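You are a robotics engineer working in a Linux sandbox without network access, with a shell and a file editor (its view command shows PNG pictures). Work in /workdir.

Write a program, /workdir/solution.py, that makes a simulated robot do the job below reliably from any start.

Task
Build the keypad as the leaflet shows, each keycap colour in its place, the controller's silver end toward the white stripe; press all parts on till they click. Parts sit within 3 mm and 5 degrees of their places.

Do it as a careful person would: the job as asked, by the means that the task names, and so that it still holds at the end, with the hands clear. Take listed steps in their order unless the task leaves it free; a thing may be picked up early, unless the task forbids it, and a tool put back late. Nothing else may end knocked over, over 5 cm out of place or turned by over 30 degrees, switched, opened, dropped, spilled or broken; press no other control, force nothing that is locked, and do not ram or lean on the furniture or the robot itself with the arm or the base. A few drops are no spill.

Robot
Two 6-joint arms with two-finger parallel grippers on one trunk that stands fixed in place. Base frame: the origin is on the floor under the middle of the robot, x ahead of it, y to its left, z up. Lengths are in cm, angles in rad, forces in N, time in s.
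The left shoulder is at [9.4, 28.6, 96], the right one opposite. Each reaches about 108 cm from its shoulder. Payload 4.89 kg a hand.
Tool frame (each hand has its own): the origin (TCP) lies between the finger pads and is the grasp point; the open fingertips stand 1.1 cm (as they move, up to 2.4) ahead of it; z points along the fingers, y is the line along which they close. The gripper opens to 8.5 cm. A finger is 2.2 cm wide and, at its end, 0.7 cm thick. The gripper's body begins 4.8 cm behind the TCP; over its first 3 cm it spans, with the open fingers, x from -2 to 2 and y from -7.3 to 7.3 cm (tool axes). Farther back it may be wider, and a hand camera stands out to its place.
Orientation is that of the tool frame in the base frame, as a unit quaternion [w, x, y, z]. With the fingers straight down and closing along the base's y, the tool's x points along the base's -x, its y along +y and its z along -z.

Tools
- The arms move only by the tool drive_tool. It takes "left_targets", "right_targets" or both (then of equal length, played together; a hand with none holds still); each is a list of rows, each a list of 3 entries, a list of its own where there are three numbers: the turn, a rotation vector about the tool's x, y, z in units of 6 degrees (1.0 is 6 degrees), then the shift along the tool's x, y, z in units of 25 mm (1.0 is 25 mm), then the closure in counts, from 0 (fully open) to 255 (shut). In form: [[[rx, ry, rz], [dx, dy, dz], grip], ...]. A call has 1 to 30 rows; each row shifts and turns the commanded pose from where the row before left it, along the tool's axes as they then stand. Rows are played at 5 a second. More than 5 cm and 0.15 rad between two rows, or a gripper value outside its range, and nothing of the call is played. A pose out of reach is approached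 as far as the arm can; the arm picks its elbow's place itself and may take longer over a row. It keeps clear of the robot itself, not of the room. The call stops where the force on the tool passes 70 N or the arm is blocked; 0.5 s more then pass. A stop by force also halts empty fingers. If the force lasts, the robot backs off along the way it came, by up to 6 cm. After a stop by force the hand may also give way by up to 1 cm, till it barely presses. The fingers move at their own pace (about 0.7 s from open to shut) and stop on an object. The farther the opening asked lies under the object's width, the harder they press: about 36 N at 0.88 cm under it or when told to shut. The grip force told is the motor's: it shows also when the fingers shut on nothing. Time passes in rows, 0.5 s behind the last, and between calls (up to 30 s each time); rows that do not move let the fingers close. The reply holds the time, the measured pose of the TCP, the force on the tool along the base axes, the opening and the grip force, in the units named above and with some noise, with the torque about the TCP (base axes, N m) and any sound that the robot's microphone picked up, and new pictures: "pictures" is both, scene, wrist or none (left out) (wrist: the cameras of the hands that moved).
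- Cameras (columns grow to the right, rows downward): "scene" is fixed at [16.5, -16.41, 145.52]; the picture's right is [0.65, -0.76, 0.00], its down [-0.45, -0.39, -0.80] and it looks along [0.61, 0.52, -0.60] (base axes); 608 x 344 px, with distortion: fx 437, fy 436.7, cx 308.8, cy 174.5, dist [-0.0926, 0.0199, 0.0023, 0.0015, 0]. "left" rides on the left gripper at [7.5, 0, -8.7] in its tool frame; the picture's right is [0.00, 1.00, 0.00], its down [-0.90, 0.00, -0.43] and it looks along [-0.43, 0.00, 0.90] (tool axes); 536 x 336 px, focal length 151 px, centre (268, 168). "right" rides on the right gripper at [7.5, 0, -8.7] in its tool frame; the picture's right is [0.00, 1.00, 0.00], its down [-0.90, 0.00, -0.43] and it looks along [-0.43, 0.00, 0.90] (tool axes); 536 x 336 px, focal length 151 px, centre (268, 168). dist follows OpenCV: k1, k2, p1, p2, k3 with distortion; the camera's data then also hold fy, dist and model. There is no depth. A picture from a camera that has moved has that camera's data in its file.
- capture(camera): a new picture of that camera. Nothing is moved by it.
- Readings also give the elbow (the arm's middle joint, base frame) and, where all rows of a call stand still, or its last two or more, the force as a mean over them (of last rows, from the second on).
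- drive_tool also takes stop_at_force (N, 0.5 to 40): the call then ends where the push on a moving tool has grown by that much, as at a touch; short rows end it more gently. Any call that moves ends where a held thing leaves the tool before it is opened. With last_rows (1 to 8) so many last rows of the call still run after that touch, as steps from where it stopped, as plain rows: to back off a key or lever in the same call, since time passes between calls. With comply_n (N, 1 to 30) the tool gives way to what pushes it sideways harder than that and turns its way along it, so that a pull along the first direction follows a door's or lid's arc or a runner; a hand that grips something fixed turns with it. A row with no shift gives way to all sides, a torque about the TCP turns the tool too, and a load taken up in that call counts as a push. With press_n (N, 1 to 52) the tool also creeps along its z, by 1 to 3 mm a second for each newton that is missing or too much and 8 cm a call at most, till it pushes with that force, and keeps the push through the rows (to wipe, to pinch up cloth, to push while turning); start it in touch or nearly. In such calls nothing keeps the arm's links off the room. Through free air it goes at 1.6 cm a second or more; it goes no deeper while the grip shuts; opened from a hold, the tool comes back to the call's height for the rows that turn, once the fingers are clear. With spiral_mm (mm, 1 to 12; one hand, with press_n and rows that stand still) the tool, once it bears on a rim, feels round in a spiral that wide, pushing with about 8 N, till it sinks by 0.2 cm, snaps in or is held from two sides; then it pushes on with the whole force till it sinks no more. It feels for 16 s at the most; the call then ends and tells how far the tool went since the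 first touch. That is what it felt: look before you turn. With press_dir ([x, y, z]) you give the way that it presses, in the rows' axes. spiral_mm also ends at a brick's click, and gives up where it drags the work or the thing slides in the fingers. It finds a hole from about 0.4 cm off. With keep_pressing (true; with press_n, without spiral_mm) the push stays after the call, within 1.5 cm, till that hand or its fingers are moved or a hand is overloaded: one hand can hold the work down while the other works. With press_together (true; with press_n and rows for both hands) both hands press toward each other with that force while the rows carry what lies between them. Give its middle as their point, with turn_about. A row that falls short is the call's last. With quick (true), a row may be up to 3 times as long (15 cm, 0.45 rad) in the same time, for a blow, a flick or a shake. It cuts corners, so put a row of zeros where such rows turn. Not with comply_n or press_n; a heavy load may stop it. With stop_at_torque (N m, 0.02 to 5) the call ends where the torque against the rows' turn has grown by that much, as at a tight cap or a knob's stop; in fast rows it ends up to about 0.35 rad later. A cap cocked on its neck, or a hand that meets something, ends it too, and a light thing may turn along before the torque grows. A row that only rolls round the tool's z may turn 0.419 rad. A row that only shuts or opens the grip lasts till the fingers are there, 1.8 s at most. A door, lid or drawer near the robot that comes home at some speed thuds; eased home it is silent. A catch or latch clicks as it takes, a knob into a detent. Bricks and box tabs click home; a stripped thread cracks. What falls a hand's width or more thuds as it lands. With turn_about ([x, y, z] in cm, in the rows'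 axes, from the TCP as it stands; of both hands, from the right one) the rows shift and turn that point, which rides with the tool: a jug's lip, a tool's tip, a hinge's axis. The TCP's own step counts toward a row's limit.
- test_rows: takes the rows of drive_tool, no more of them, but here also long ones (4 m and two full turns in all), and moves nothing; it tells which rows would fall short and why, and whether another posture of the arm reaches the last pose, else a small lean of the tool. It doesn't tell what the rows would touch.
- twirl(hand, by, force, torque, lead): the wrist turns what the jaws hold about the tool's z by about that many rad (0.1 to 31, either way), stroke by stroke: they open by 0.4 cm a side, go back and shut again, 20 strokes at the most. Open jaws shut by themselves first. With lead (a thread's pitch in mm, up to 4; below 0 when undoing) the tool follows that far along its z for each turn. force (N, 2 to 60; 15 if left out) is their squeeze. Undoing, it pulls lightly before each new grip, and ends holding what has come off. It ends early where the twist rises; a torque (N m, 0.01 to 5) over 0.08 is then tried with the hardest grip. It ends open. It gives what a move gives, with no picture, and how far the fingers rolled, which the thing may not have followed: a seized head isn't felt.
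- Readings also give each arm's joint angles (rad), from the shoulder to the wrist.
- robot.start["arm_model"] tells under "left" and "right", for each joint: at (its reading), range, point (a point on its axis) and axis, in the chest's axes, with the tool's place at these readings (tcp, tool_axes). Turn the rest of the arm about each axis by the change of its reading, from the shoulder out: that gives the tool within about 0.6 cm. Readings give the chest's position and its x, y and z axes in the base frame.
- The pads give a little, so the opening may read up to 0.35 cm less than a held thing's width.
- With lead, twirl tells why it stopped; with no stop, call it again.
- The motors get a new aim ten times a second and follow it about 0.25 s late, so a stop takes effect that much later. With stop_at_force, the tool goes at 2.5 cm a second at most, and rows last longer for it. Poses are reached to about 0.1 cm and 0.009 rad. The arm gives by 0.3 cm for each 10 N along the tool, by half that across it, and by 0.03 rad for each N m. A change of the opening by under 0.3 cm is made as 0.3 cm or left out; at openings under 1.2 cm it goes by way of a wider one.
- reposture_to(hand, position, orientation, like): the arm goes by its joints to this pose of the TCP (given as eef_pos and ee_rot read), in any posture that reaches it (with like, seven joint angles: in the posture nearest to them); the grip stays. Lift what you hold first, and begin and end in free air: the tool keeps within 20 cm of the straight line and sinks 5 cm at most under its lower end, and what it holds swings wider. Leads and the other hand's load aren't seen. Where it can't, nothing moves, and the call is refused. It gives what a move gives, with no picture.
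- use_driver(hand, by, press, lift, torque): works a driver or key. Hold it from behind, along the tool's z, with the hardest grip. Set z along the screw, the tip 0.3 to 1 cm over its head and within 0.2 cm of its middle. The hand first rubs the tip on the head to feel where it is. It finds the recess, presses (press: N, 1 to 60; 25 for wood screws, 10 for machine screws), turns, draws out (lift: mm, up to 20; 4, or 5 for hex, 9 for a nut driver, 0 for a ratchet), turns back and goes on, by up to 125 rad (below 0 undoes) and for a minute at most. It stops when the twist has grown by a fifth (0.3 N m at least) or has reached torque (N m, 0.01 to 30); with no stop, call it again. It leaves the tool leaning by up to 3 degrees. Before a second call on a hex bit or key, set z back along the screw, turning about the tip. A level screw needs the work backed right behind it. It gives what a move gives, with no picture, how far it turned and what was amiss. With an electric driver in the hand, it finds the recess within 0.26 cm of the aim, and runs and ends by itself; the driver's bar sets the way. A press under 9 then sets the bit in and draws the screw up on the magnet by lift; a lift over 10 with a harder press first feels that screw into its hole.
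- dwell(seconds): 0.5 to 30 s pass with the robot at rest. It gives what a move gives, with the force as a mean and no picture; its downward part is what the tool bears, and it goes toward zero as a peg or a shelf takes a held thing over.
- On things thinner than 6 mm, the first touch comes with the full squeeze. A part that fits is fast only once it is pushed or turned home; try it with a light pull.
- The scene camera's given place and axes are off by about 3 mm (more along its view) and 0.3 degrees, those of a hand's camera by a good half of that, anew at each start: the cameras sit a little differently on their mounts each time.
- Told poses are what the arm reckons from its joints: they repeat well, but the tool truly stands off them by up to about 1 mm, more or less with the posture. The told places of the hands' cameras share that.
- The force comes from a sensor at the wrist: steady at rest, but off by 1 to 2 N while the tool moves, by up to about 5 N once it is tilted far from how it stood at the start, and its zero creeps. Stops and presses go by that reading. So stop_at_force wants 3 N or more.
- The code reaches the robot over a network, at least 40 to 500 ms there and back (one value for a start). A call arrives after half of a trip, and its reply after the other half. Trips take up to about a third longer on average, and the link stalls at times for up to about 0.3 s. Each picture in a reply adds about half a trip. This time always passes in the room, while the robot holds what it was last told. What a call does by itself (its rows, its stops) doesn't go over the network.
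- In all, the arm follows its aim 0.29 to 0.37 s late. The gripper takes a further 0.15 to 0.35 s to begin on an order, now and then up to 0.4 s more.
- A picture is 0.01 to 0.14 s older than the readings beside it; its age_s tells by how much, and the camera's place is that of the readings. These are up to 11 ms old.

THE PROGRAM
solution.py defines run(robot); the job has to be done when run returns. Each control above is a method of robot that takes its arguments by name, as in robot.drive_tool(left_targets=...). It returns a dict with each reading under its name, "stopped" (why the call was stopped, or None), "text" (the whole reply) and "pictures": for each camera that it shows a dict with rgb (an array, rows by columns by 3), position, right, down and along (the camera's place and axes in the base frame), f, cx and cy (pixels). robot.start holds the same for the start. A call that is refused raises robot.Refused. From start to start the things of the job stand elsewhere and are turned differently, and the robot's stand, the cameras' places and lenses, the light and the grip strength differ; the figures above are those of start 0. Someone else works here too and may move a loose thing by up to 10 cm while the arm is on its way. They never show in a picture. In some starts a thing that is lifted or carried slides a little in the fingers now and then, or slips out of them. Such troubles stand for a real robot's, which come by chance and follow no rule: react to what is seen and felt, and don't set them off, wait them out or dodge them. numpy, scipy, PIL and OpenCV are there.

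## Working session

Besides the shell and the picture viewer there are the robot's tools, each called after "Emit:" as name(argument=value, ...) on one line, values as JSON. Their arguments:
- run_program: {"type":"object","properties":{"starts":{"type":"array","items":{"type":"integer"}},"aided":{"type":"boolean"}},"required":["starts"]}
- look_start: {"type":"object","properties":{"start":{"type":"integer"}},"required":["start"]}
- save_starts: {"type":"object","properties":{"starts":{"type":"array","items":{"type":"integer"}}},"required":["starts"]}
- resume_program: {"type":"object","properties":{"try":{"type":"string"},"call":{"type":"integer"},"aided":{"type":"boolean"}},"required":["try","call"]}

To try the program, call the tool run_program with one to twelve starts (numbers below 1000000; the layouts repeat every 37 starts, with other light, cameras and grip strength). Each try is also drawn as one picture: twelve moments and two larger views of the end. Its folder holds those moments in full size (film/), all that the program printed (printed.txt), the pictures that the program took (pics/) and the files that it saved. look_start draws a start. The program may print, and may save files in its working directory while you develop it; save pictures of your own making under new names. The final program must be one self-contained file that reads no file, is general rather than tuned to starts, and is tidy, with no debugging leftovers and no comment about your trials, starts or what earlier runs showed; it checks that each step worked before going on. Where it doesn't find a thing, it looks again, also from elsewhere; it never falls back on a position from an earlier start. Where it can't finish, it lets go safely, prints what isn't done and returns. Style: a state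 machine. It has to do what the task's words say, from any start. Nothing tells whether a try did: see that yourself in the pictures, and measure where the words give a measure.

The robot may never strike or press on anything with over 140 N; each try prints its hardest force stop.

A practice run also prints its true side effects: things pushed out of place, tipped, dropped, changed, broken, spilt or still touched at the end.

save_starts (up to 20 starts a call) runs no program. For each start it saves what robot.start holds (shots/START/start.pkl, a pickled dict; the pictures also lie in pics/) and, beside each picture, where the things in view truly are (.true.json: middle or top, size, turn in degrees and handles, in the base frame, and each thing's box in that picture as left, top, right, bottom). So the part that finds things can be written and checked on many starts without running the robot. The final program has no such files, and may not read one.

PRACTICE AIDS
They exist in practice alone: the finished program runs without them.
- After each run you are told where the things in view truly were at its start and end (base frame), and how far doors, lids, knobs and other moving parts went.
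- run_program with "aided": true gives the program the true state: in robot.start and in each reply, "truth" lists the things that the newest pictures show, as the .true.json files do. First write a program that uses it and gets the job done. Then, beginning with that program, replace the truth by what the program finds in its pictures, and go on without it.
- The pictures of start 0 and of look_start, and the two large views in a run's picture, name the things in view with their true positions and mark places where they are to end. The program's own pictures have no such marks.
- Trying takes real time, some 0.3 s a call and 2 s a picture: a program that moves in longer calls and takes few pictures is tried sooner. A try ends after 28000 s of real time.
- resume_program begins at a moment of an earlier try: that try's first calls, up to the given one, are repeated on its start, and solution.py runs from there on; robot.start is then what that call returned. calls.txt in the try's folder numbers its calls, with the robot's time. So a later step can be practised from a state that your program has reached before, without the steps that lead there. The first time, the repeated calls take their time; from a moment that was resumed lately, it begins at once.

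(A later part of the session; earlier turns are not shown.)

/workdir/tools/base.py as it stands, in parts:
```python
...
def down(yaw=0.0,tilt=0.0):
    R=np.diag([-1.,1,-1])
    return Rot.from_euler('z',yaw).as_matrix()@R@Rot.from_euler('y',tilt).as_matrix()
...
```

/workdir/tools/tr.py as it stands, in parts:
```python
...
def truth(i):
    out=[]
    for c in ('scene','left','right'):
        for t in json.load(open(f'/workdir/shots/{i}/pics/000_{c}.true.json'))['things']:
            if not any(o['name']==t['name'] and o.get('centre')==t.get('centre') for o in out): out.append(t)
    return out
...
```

View /workdir/v/a.png

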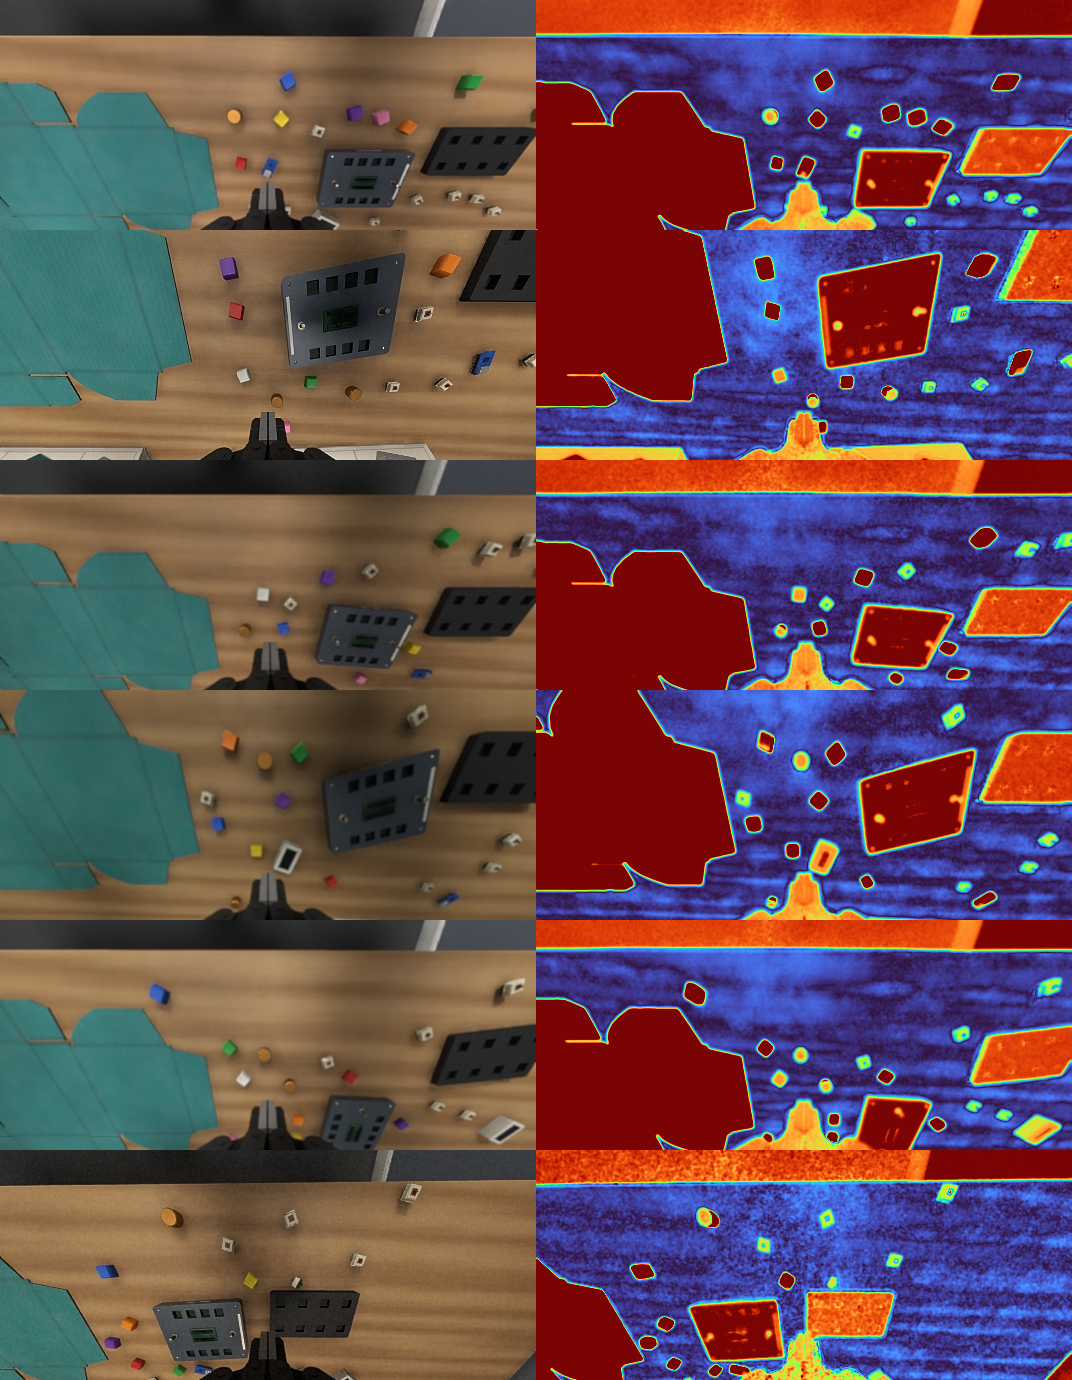

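```bash
mkdir -p /workdir/src; cd /workdir; cat > src/a_head.py <<'E'
"""Builds the eight-key pad with the left arm, guided by the left hand's camera.

Lengths are in cm and angles in rad. A part's own frame has its origin under
the middle of the upright part; the case's x runs away from the white stripe.
"""
from dataclasses import dataclass, field
from functools import cached_property

import cv2
import numpy as np
from scipy.optimize import least_squares
from scipy.spatial.transform import Rotation

X, Y, Z = np.eye(3)
QUARTER = np.pi / 2


# ------------------------------------------------------------------ geometry

def turn(vector):
    return Rotation.from_rotvec(vector).as_matrix()


def wrap(angle, period=2 * np.pi):
    return (angle + period / 2) % period - period / 2


def heading(vector):
    return float(np.arctan2(vector[1], vector[0]))


def angle_between(a, b):
    return float(np.arccos(np.clip(a @ b, -1, 1)))


@dataclass(frozen=True)
class Pose:
    p: np.ndarray
    R: np.ndarray = field(default_factory=lambda: np.eye(3))

    def __matmul__(self, other):
        return Pose(self.p + self.R @ other.p, self.R @ other.R)

    def __call__(self, points):
        return np.asarray(points, float) @ self.R.T + self.p

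    def inverse(self):
        return Pose(-self.R.T @ self.p, self.R.T)

    def shifted(self, by):
        return Pose(self.p + by, self.R)

    @property
    def yaw(self):
        return heading(self.R[:, 0])


def flat_pose(x, y, z, yaw=0.0):
    return Pose(np.array([x, y, z], float), turn(yaw * Z))


def hand_axes(yaw, lean=0.0):
    """Fingers down. At yaw 0 the camera is on the robot's side; a lean over 0 lifts it."""
    return turn(yaw * Z) @ np.diag([-1.0, 1.0, -1.0]) @ turn(lean * Y)


def box_corners(xs, ys, zs):
    return np.array([(x, y, z) for x in xs for y in ys for z in zs], float)


# -------------------------------------------------------------------- the kit

# Colours as they look where the wood is white-balanced to WOOD.
WOOD = np.array([145.0, 110.0, 76.0])
PAINT = {
    "red": (170, 38, 34), "orange": (185, 95, 28), "yellow": (185, 162, 35), "green": (38, 115, 55),
    "white": (180, 178, 172), "pink": (190, 105, 138), "purple": (95, 45, 140), "blue": (42, 75, 165),
    "cream": (160, 154, 136), "stem": (95, 45, 28), "black": (26, 26, 27), "copper": (135, 82, 32),
    "board": (25, 55, 130), "silver": (135, 135, 138),
}


@dataclass(frozen=True)
class Solid:
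    """A convex piece of a part: an outline at its foot joined to one at its top."""
    foot: np.ndarray
    top: np.ndarray
    paint: str

    @cached_property
    def corners(self):
        return np.vstack([self.foot, self.top])

    @cached_property
    def faces(self):
        """Corner indices of each face, anticlockwise from outside and padded to one length."""
        n = len(self.top)
        sides = [[i, (i + 1) % n, n + (i + 1) % n] + [n + i] * (n - 3) for i in range(n)]
        return np.array(sides + [list(range(n, 2 * n)), list(range(n - 1, -1, -1))])


def block(z0, z1, half0, half1, paint, x=0.0):
    signs = np.array([(1, 1), (-1, 1), (-1, -1), (1, -1)])
    foot, top = (np.c_[signs * half + (x, 0), np.full(4, z)] for half, z in ((half0, z0), (half1, z1)))
    return Solid(foot, top, paint)


def drum(z0, z1, radius0, radius1, paint):
    angles = np.arange(12) * np.pi / 6
    ring = np.c_[np.cos(angles), np.sin(angles)]
    return Solid(np.c_[ring * radius0, np.full(12, z0)], np.c_[ring * radius1, np.full(12, z1)], paint)
E
cat > src/c_view.py <<'E'


# ------------------------------------------------------------------- pictures

CAMERA_MOUNT = Pose(np.array([7.5, 0.0, -8.7]), turn(-0.445 * Y) @ turn(QUARTER * Z))
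TIP = 2.42
WOOD_MARGIN = 0.14


def chroma(rgb):
    logs = np.log(np.maximum(rgb, 0) + 6.0)
    return logs[..., ::2] - logs[..., 1:2]


class View:
    """A white-balanced picture from the hand's camera and the place it was taken from."""

    def __init__(self, picture, opening, mount_error):
        rgb = picture["rgb"].astype(np.float32)
        smooth = cv2.GaussianBlur(rgb, (0, 0), 0.8)
        woody = np.linalg.norm(chroma(smooth) - chroma(WOOD), axis=2) < 0.25
        gain = np.ones(3, np.float32)
        if woody.sum() > 2000:
            tint = np.median(smooth[woody] / smooth[woody][:, 1:2], axis=0)
            gain = (WOOD / WOOD[1] / tint).astype(np.float32)
        self.rgb, self.smooth = rgb * gain, smooth * gain
        self.f = picture["f"]
        self.centre = np.array([picture["cx"], picture["cy"]]) - 0.5
        axes = np.array([picture["right"], picture["down"], picture["along"]]).T
        self.told = Pose(np.array(picture["position"], float), Rotation.from_matrix(axes).as_matrix())
        self.tool = self.told @ CAMERA_MOUNT.inverse()
        self.opening = opening
        self.correct(mount_error)

    def correct(self, mount_error):
        self.camera = self.told @ Pose(mount_error[:3], turn(mount_error[3:]))

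    def project(self, points):
        local = (points - self.camera.p) @ self.camera.R
        return self.centre + self.f * local[..., :2] / np.maximum(local[..., 2:], 0.5)

    def on_plane(self, pixels, z):
        flat = (np.asarray(pixels, float) - self.centre) / self.f
        rays = np.concatenate([flat, np.ones_like(flat[..., :1])], axis=-1) @ self.camera.R.T
        return self.camera.p + rays * (z - self.camera.p[2]) / np.minimum(rays[..., 2:], -0.05)

    def sample(self, image, points):
        """The image's values at a two-dimensional array of places; 0 outside of it."""
        pixels = self.project(points).astype(np.float32)
        return cv2.remap(image, pixels[..., 0], pixels[..., 1], cv2.INTER_LINEAR)

    def covered_by(self, bodies, margin=0):
        """Mask of the pixels that these convex bodies, each given by its corners, cover."""
        mask = np.zeros(self.rgb.shape[:2], np.uint8)
        for corners in bodies:
            hull = cv2.convexHull(np.clip(self.project(corners), -2000, 2000).astype(np.float32))
            cv2.fillConvexPoly(mask, np.round(hull * 16).astype(np.int32), 1, shift=4)
        if margin:
            mask = cv2.dilate(mask, cv2.getStructuringElement(cv2.MORPH_ELLIPSE, (2 * margin + 1,) * 2))
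        return mask > 0

    @cached_property
    def own_hand(self):
        gap = self.opening / 2
        bodies = [box_corners((-2.2, 3.4), (-4.0, 4.0), (-7.5, -4.6))]
        for side in (-1, 1):
            pad = box_corners((-1.1, 1.1), (side * gap, side * (gap + 0.75)), (-1.5, TIP))
            back = box_corners((-0.9, 0.9), (side * gap, side * (gap + 1.5)), (-1.5, TIP - 0.7))
            joint = box_corners((-1.9, 1.9), (side * gap, side * (gap + 3.0)), (-3.0, -0.4))
            root = box_corners((-2.0, 2.0), (side * 0.2, side * 7.3), (-7.0, -4.3))
            bodies += [pad, back, np.vstack([joint, root])]
        return self.covered_by([self.tool(body) for body in bodies])

    @cached_property
    def tint(self):
        """How each pixel's chroma differs from the wood's."""
        return (chroma(self.smooth) - chroma(WOOD)).astype(np.float32)

    @cached_property
    def not_wood(self):
        return np.linalg.norm(self.tint, axis=2) > WOOD_MARGIN

    @cached_property
    def brightness(self):
        return self.rgb.mean(axis=2)

    @cached_property
    def greyness(self):
        """Nought on wood, whether it is lit or in shade."""
        return self.rgb[..., 2] - self.rgb[..., 0] * np.float32(WOOD[2] / WOOD[0])
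E
cat > src/d_case.py <<'E'


# ----------------------------------------------------------- finding the case

def rectangle_edges(centre, half, inset, length=1.1):
    """Short pieces of a rectangle's sides, each as (middle, outward normal, half its length)."""
    pieces = []
    for axis, normal in ((0, X), (0, -X), (1, Y), (1, -Y)):
        reach = half[1 - axis] - inset
        count = int(round(2 * reach / length))
        for i in range(count):
            along = (i + 0.5) / count * 2 * reach - reach
            pieces.append((centre + normal * half[axis] + np.cross(Z, normal) * along, normal, reach / count))
    return pieces


def case_edges(view, case, hidden, reach):
    """Finds the case's edges within reach (px) of where its pose puts them.

    Gives for each piece of edge that was seen its middle in the case's frame, its
    pixel and its normal in the picture, and the number of pieces that were looked for.
    """
    eye = case.inverse()(view.camera.p)
    outline = [(middle * (1, 1, (eye - middle) @ normal < 0), normal, half)
               for middle, normal, half in rectangle_edges(CASE_TOP * Z, CASE_HALF, 0.7)]
    holes = [piece for x, y in HOLES for piece in rectangle_edges(np.array([x, y, CASE_TOP]), (HOLE_HALF,) * 2, 0.25)]
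    stripe = rectangle_edges(np.array([STRIPE_X, 0, CASE_TOP]), STRIPE_HALF, 0.3)
    steps = np.arange(-reach - 1.5, reach + 1.6, 0.5)
    found, looked_for = [], 0
    for pieces, image, sign in ((outline, view.greyness, -1), (holes, view.brightness, 1), (stripe, view.brightness, -1)):
        middle, normal, half = (np.array(column) for column in zip(*pieces))
        spread = np.cross(Z, normal)[:, None] * (half[:, None] * np.linspace(-0.8, 0.8, 5))[..., None]
        line = view.project(case(middle[:, None] + spread))
        across = (line[:, -1] - line[:, 0]) @ [[0, -1], [1, 0]]
        across /= np.linalg.norm(across, axis=1, keepdims=True) + 1e-9
        outward = view.project(case(middle + 0.1 * normal)) - line[:, 2]
        across *= np.sign((across * outward).sum(axis=1))[:, None]
        grid = (line[:, :, None] + across[:, None, None] * steps[:, None]).astype(np.float32)
        columns, rows = grid[..., 0].reshape(len(pieces), -1), grid[..., 1].reshape(len(pieces), -1)
        clear = cv2.remap((~hidden).astype(np.uint8), columns, rows, cv2.INTER_NEAREST).reshape(grid.shape[:3])
        profile = cv2.remap(image, columns, rows, cv2.INTER_CUBIC).reshape(grid.shape[:3]).mean(axis=1)
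        slope = sign * (profile[:, 4:] + profile[:, 3:-1] - profile[:, 1:-3] - profile[:, :-4]) / 2
        for i in np.flatnonzero(clear[:, :, np.abs(steps) <= 2].all(axis=(1, 2))):
            looked_for += 1
            k = int(np.argmax(slope[i]))
            if 0 < k < slope.shape[1] - 1 and slope[i, k] > 3.5:
                before, peak, after = slope[i, k - 1:k + 2]
                offset = steps[k + 2] + 0.25 * (before - after) / (before - 2 * peak + after - 1e-9)
                found.append(np.r_[middle[i], line[i, 2] + across[i] * offset, across[i]])
    return np.reshape(found, (-1, 7)), looked_for


def edge_misfit(view, case, edges):
    return ((view.project(case(edges[:, :3])) - edges[:, 3:5]) * edges[:, 5:]).sum(axis=1)


def refine_case(view, case, hidden, reaches=(5, 3, 2)):
    """Fits the case's pose to its edges. Gives the pose and the share of edges that agree."""
    share, z = 0.0, case.p[2]
    for reach in reaches:
        edges, looked_for = case_edges(view, case, hidden, reach)
        if len(edges) < 10:
            return case, 0.0
        fit = least_squares(lambda v: edge_misfit(view, flat_pose(v[0], v[1], z, v[2]), edges),
                            [*case.p[:2], case.yaw], loss="cauchy", f_scale=0.15 * reach)
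        case = flat_pose(fit.x[0], fit.x[1], z, fit.x[2])
        agree = np.abs(fit.fun) < 0.8
        sideways = np.abs(edges[agree, 5:] @ np.linalg.svd(edges[agree, 5:])[2][-1]) if agree.sum() > 2 else []
        share = agree.sum() / looked_for if np.sum(np.square(sideways)) > 2.5 else 0.0
    return case, share


def search_case(view, table_z, hidden):
    """Looks for the case anywhere in the view; None if it isn't there."""
    scale, size = 3.0, 55
    xs, ys = (np.arange(low, high, 1 / scale) for low, high in BENCH)
    grid = np.stack([*np.meshgrid(xs, ys), np.full((len(ys), len(xs)), table_z + CASE_TOP)], axis=-1)
    bluish = np.where(hidden, 0.0, np.where(view.tint[..., 0] > -0.6, np.clip(view.tint[..., 1] / 0.25 - 1, -1, 1), -1))
    top_view = view.sample(bluish.astype(np.float32), grid)
    local = np.stack([*np.meshgrid(*[(np.arange(size) - size // 2) / scale] * 2), np.zeros((size, size))], axis=-1)
    guesses = []
    for yaw in np.arange(0, np.pi, np.pi / 30):
        beyond = (np.abs(local @ turn(yaw * Z))[..., :2] - CASE_HALF).max(axis=2)
        pattern = np.select([beyond < 0, beyond < 1.2], [1.0, -2.0]).astype(np.float32)
        _, score, _, (column, row) = cv2.minMaxLoc(cv2.filter2D(top_view, -1, pattern, borderType=cv2.BORDER_CONSTANT))
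        guesses.append((score, xs[column], ys[row], yaw))
    fits = [refine_case(view, flat_pose(x, y, table_z, yaw + flip), hidden, (4, 3, 2, 2))
            for _, x, y, yaw in sorted(guesses)[-4:] for flip in (0, np.pi)]
    case, share = max(fits, key=lambda fit: fit[1])
    return case if share > CASE_AGREEMENT else None


def calibrate(views, case):
    """Fits the camera's mounting error and the case's pose to views of the case from several sides.

    Gives the error, the pose, and the share of edges that agree in the worst view.
    """
    error, z, spread = np.zeros(6), case.p[2], np.repeat([0.25, 0.005], 3)
    for reach in (7, 4, 2, 2):
        for view in views:
            view.correct(error)
        seen = [case_edges(view, case, view.own_hand, reach) for view in views]

        def misfits(values):
            for view in views:
                view.correct(values[:6])
            pose = flat_pose(values[6], values[7], z, values[8])
            return [edge_misfit(view, pose, edges) for view, (edges, _) in zip(views, seen)]

        fit = least_squares(lambda v: np.concatenate(misfits(v) + [0.3 * v[:6] / spread]),
                            np.r_[error, case.p[:2], case.yaw], loss="soft_l1", f_scale=0.15 * reach, x_scale="jac")
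        error, case = fit.x[:6], flat_pose(fit.x[6], fit.x[7], z, fit.x[8])
    shares = [(np.abs(misfit) < 0.8).sum() / max(count, 20) for misfit, (_, count) in zip(misfits(fit.x), seen)]
    return error, case, min(shares)
E
cat > src/b_kit.py <<'E'


CASE_HALF = np.array([6.8, 5.4])
CASE_TOP = 2.0
HOLE_HALF = 0.7
HOLES = [(x, y) for y in (3.8, -3.8) for x in (-3.3, -1.1, 1.1, 3.3)]
STRIPE_X, STRIPE_HALF = -6.3, (0.22, 3.45)
CASE_AGREEMENT = 0.6
BENCH = ((52, 112), (-6, 96))
E
cat > tools/lib.py <<'E'
import glob,types,sys,pickle
sys.path.insert(0,'/workdir/tools')
def load():
    m=types.ModuleType('S'); sys.modules['S']=m
    exec(compile(''.join(open(f).read() for f in sorted(glob.glob('/workdir/src/*.py'))),'S','exec'),m.__dict__); return m
S=load()
def views(path,err=None):
    import numpy as np
    return {d['name']:S.View(d,d['read']['left_width'],np.zeros(6) if err is None else err) for d in pickle.load(open(path,'rb')) if d['cam']=='left'}
E
cat > tools/t1.py <<'E'
from lib import *; from tr import *; import numpy as np,time,cv2
np.set_printoptions(precision=3,suppress=True,linewidth=160)
cal={};RES={}
for i in [0,1,2,3,4,5,6,7,8,9,10,36]:
    V=views(f'runs/007_start{i}/log.pkl'); t=[t for t in truth(i) if 'case' in t['name']][0]
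    t0=time.time(); s=''
    for n in ['high','sv1','sv4','cal1']:
        c=S.search_case(V[n],74,V[n].own_hand); s+=' none' if c is None else f' {c.p[:2]-t["centre"][:2]} {np.degrees(S.wrap(c.yaw-np.radians(t["yaw"]))):.1f}'
    e,c,sh=S.calibrate([V[f'cal{k}'] for k in range(3)],c); cal[i]=(e,c.p,c.yaw)
    print(i,s,f'{time.time()-t0:.1f}s'); print('    ',e[:3],np.degrees(e[3:]),c.p[:2]-t['centre'][:2],np.degrees(S.wrap(c.yaw-np.radians(t["yaw"]))).round(2),round(sh,2),[ (S.refine_case(V[f'cal{k}'],c,V[f'cal{k}'].own_hand)[0].p-c.p)[:2] for k in range(3)])
    for k in range(3):
        v=V[f'cal{k}']; ed,_=S.case_edges(v,c,v.own_hand,2); w=c.inverse()(v.on_plane(ed[:,3:5],74+ed[:,2:3]))
        for a,b in zip(ed,w):
            ax=abs(a[0]),abs(a[1])
            if abs(ax[0]-6.8)<.01: RES.setdefault(('outx',a[2]),[]).append(abs(b[0]))
            elif abs(ax[1]-5.4)<.01: RES.setdefault(('outy',a[2]),[]).append(abs(b[1]))
            elif ax[0]>6: RES.setdefault(('stripe',round(a[0],2)),[]).append(b[0])
            elif abs(ax[1]-3.8)<.01: RES.setdefault(('hx',round(ax[0],2)),[]).append(abs(b[0]))
            else: RES.setdefault(('hy',round(ax[1],2)),[]).append(abs(b[1]))
for k in sorted(RES): print(k,len(RES[k]),np.median(RES[k]).round(3),np.std(RES[k]).round(3))
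pickle.dump(cal,open('v/cal.pkl','wb'))
E
cd /workdir; PYTHONPATH=tools python3 tools/t1.py
```

```text
Traceback (most recent call last):
  File "/workdir/tools/t1.py", line 1, in <module>
    from lib import *; from tr import *; import numpy as np,time,cv2
    ^^^^^^^^^^^^^^^^^
  File "/workdir/tools/lib.py", line 6, in <module>
    S=load()
  File "/workdir/tools/lib.py", line 5, in load
    exec(compile(''.join(open(f).read() for f in sorted(glob.glob('/workdir/src/*.py'))),'S','exec'),m.__dict__); return m
    ~~~~^^^^^^^^^^^^^^^^^^^^^^^^^^^^^^^^^^^^^^^^^^^^^^^^^^^^^^^^^^^^^^^^^^^^^^^^^^^^^^^^^^^^^^^^^^^^^^^^^^^^^^^^
  File "S", line 9, in <module>
ModuleNotFoundError: No module named 'cv2'
```

```bash
cd /workdir; echo $PYTHONPATH; python3 tools/t1.py
```

```text
  File "/workdir/tools/t1.py", line 9, in <module>
    e,c,sh=S.calibrate([V[f'cal{k}'] for k in range(3)],c); cal[i]=(e,c.p,c.yaw)
           ~~~~~~~~~~~^^^^^^^^^^^^^^^^^^^^^^^^^^^^^^^^^^^^
  File "S", line 308, in calibrate
AttributeError: 'NoneType' object has no attribute 'p'
```

```bash
cd /workdir; cat > tools/t2.py <<'E'
from lib import *; from tr import *; import numpy as np,time,cv2
np.set_printoptions(precision=3,suppress=True,linewidth=160)
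V=views(f'runs/007_start0/log.pkl')
for n in ['high','sv1','cal1']:
    v=V[n]; c=S.flat_pose(79.5,36.2,74,-np.pi/2); c2,sh=S.refine_case(v,c,v.own_hand,(4,3,2,2)); print(n,c2.p,sh,v.tool.p,S.search_case(v,74,v.own_hand))
V2=views(f'runs/006_start0/log.pkl'); V3=views('runs/004_start0/log.pkl')
ims=[]
for v in (V['cal1'],V['near cap'],V2['sw_held'],V3['case80']):
    im=cv2.resize(v.rgb[...,::-1].clip(0,255).astype(np.uint8),None,fx=1.5,fy=1.5)
    cs,_=cv2.findContours(cv2.resize(v.own_hand.astype(np.uint8),None,fx=1.5,fy=1.5,interpolation=0),cv2.RETR_LIST,1); cv2.drawContours(im,cs,-1,(0,255,0),1)
    if v is V['cal1']:
        ed,_=S.case_edges(v,c2,v.own_hand,2)
        for e in ed: cv2.circle(im,tuple(((e[3:5]+.5)*1.5).astype(int)),1,(0,0,255),-1)
    ims.append(im[100:])
cv2.imwrite('v/a.png',np.vstack([np.hstack(ims[:2]),np.hstack(ims[2:])]))
E
python3 tools/t2.py
```

```text
high [79.701 36.279 74.   ] 0.703125 [ 70.     42.089 101.991] Pose(p=array([79.702, 36.279, 74.   ]), R=array([[-0.,  1.,  0.],
       [-1., -0.,  0.],
       [ 0.,  0.,  1.]]))
sv1 [79.71 36.29 74.  ] 0.5609756097560976 [74.069 41.944 88.99 ] None
cal1 [79.807 36.133 74.   ] 0.5507246376811594 [82.471 36.283 82.022] None
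```

View /workdir/v/a.png

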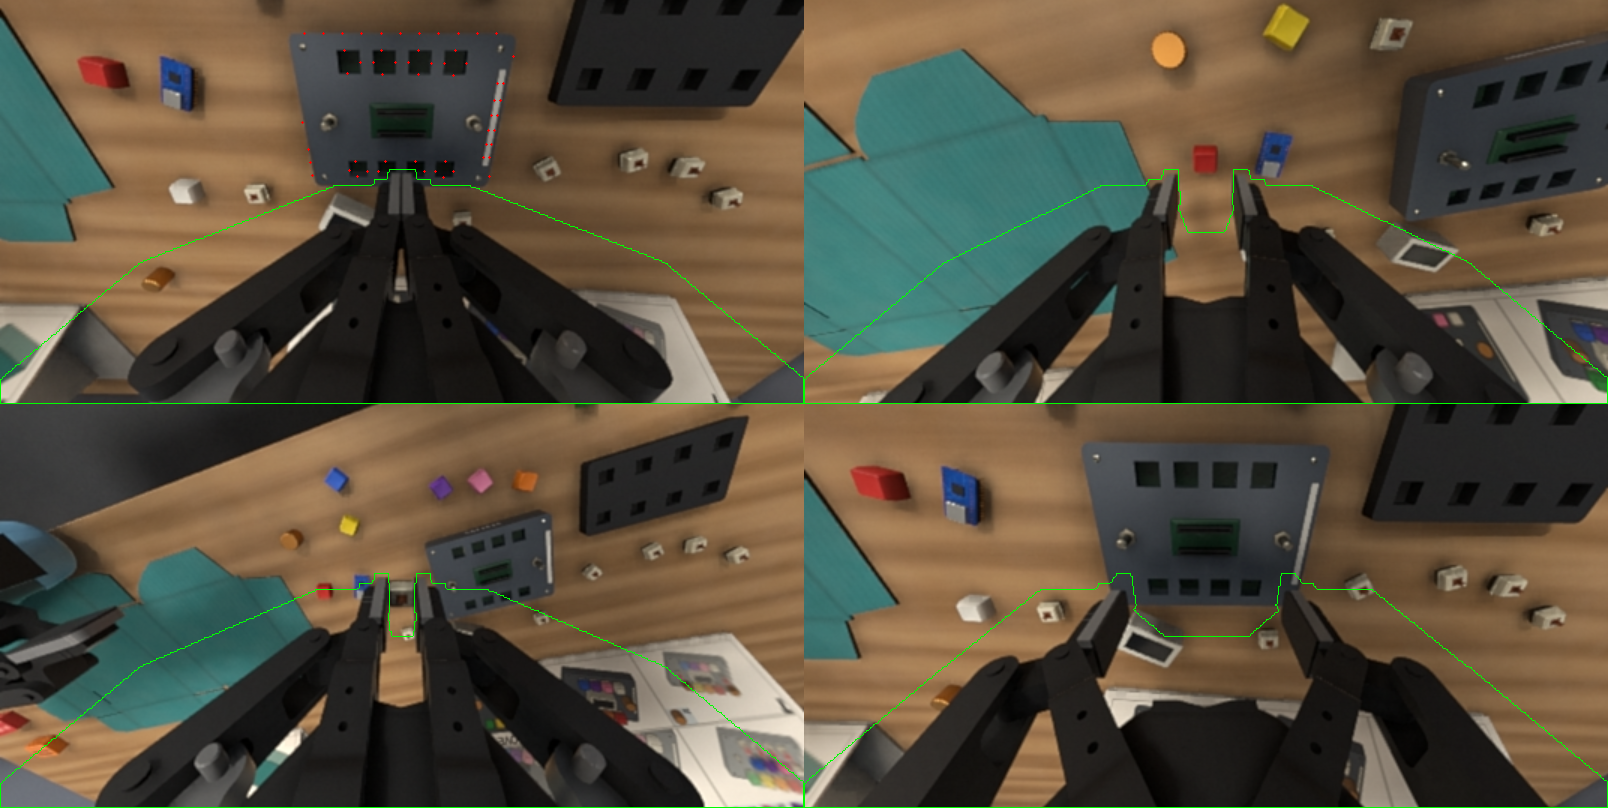

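```bash
cd /workdir && ls && wc -l src/*.py tools/*.py && cat src/a_head.py src/b_kit.py
```

```text
pics
runs
shots
solution.py
src
start0
tools
v
  111 src/a_head.py
    9 src/b_kit.py
   90 src/c_view.py
  114 src/d_case.py
   41 tools/base.py
    9 tools/lib.py
   12 tools/rect.py
   10 tools/sheet.py
   21 tools/t1.py
   15 tools/t2.py
    8 tools/tr.py
    6 tools/up.py
  446 total
"""Builds the eight-key pad with the left arm, guided by the left hand's camera.

Lengths are in cm and angles in rad. A part's own frame has its origin under
the middle of the upright part; the case's x runs away from the white stripe.
"""
from dataclasses import dataclass, field
from functools import cached_property

import cv2
import numpy as np
from scipy.optimize import least_squares
from scipy.spatial.transform import Rotation

X, Y, Z = np.eye(3)
QUARTER = np.pi / 2


# ------------------------------------------------------------------ geometry

def turn(vector):
    return Rotation.from_rotvec(vector).as_matrix()


def wrap(angle, period=2 * np.pi):
    return (angle + period / 2) % period - period / 2


def heading(vector):
    return float(np.arctan2(vector[1], vector[0]))


def angle_between(a, b):
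    return float(np.arccos(np.clip(a @ b, -1, 1)))


@dataclass(frozen=True)
class Pose:
    p: np.ndarray
    R: np.ndarray = field(default_factory=lambda: np.eye(3))

    def __matmul__(self, other):
        return Pose(self.p + self.R @ other.p, self.R @ other.R)

    def __call__(self, points):
        return np.asarray(points, float) @ self.R.T + self.p

    def inverse(self):
        return Pose(-self.R.T @ self.p, self.R.T)

    def shifted(self, by):
        return Pose(self.p + by, self.R)

    @property
    def yaw(self):
        return heading(self.R[:, 0])


def flat_pose(x, y, z, yaw=0.0):
    return Pose(np.array([x, y, z], float), turn(yaw * Z))


def hand_axes(yaw, lean=0.0):
    """Fingers down. At yaw 0 the camera is on the robot's side; a lean over 0 lifts it."""
    return turn(yaw * Z) @ np.diag([-1.0, 1.0, -1.0]) @ turn(lean * Y)


def box_corners(xs, ys, zs):
    return np.array([(x, y, z) for x in xs for y in ys for z in zs], float)


# -------------------------------------------------------------------- the kit

# Colours as they look where the wood is white-balanced to WOOD.
WOOD = np.array([145.0, 110.0, 76.0])
PAINT = {
    "red": (170, 38, 34), "orange": (185, 95, 28), "yellow": (185, 162, 35), "green": (38, 115, 55),
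    "white": (180, 178, 172), "pink": (190, 105, 138), "purple": (95, 45, 140), "blue": (42, 75, 165),
    "cream": (160, 154, 136), "stem": (95, 45, 28), "black": (26, 26, 27), "copper": (135, 82, 32),
    "board": (25, 55, 130), "silver": (135, 135, 138),
}


@dataclass(frozen=True)
class Solid:
    """A convex piece of a part: an outline at its foot joined to one at its top."""
    foot: np.ndarray
    top: np.ndarray
    paint: str

    @cached_property
    def corners(self):
        return np.vstack([self.foot, self.top])

    @cached_property
    def faces(self):
        """Corner indices of each face, anticlockwise from outside and padded to one length."""
        n = len(self.top)
        sides = [[i, (i + 1) % n, n + (i + 1) % n] + [n + i] * (n - 3) for i in range(n)]
        return np.array(sides + [list(range(n, 2 * n)), list(range(n - 1, -1, -1))])


def block(z0, z1, half0, half1, paint, x=0.0):
    signs = np.array([(1, 1), (-1, 1), (-1, -1), (1, -1)])
    foot, top = (np.c_[signs * half + (x, 0), np.full(4, z)] for half, z in ((half0, z0), (half1, z1)))
    return Solid(foot, top, paint)


def drum(z0, z1, radius0, radius1, paint):
    angles = np.arange(12) * np.pi / 6
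    ring = np.c_[np.cos(angles), np.sin(angles)]
    return Solid(np.c_[ring * radius0, np.full(12, z0)], np.c_[ring * radius1, np.full(12, z1)], paint)


CASE_HALF = np.array([6.8, 5.4])
CASE_TOP = 2.0
HOLE_HALF = 0.7
HOLES = [(x, y) for y in (3.8, -3.8) for x in (-3.3, -1.1, 1.1, 3.3)]
STRIPE_X, STRIPE_HALF = -6.3, (0.22, 3.45)
CASE_AGREEMENT = 0.6
BENCH = ((52, 112), (-6, 96))
```

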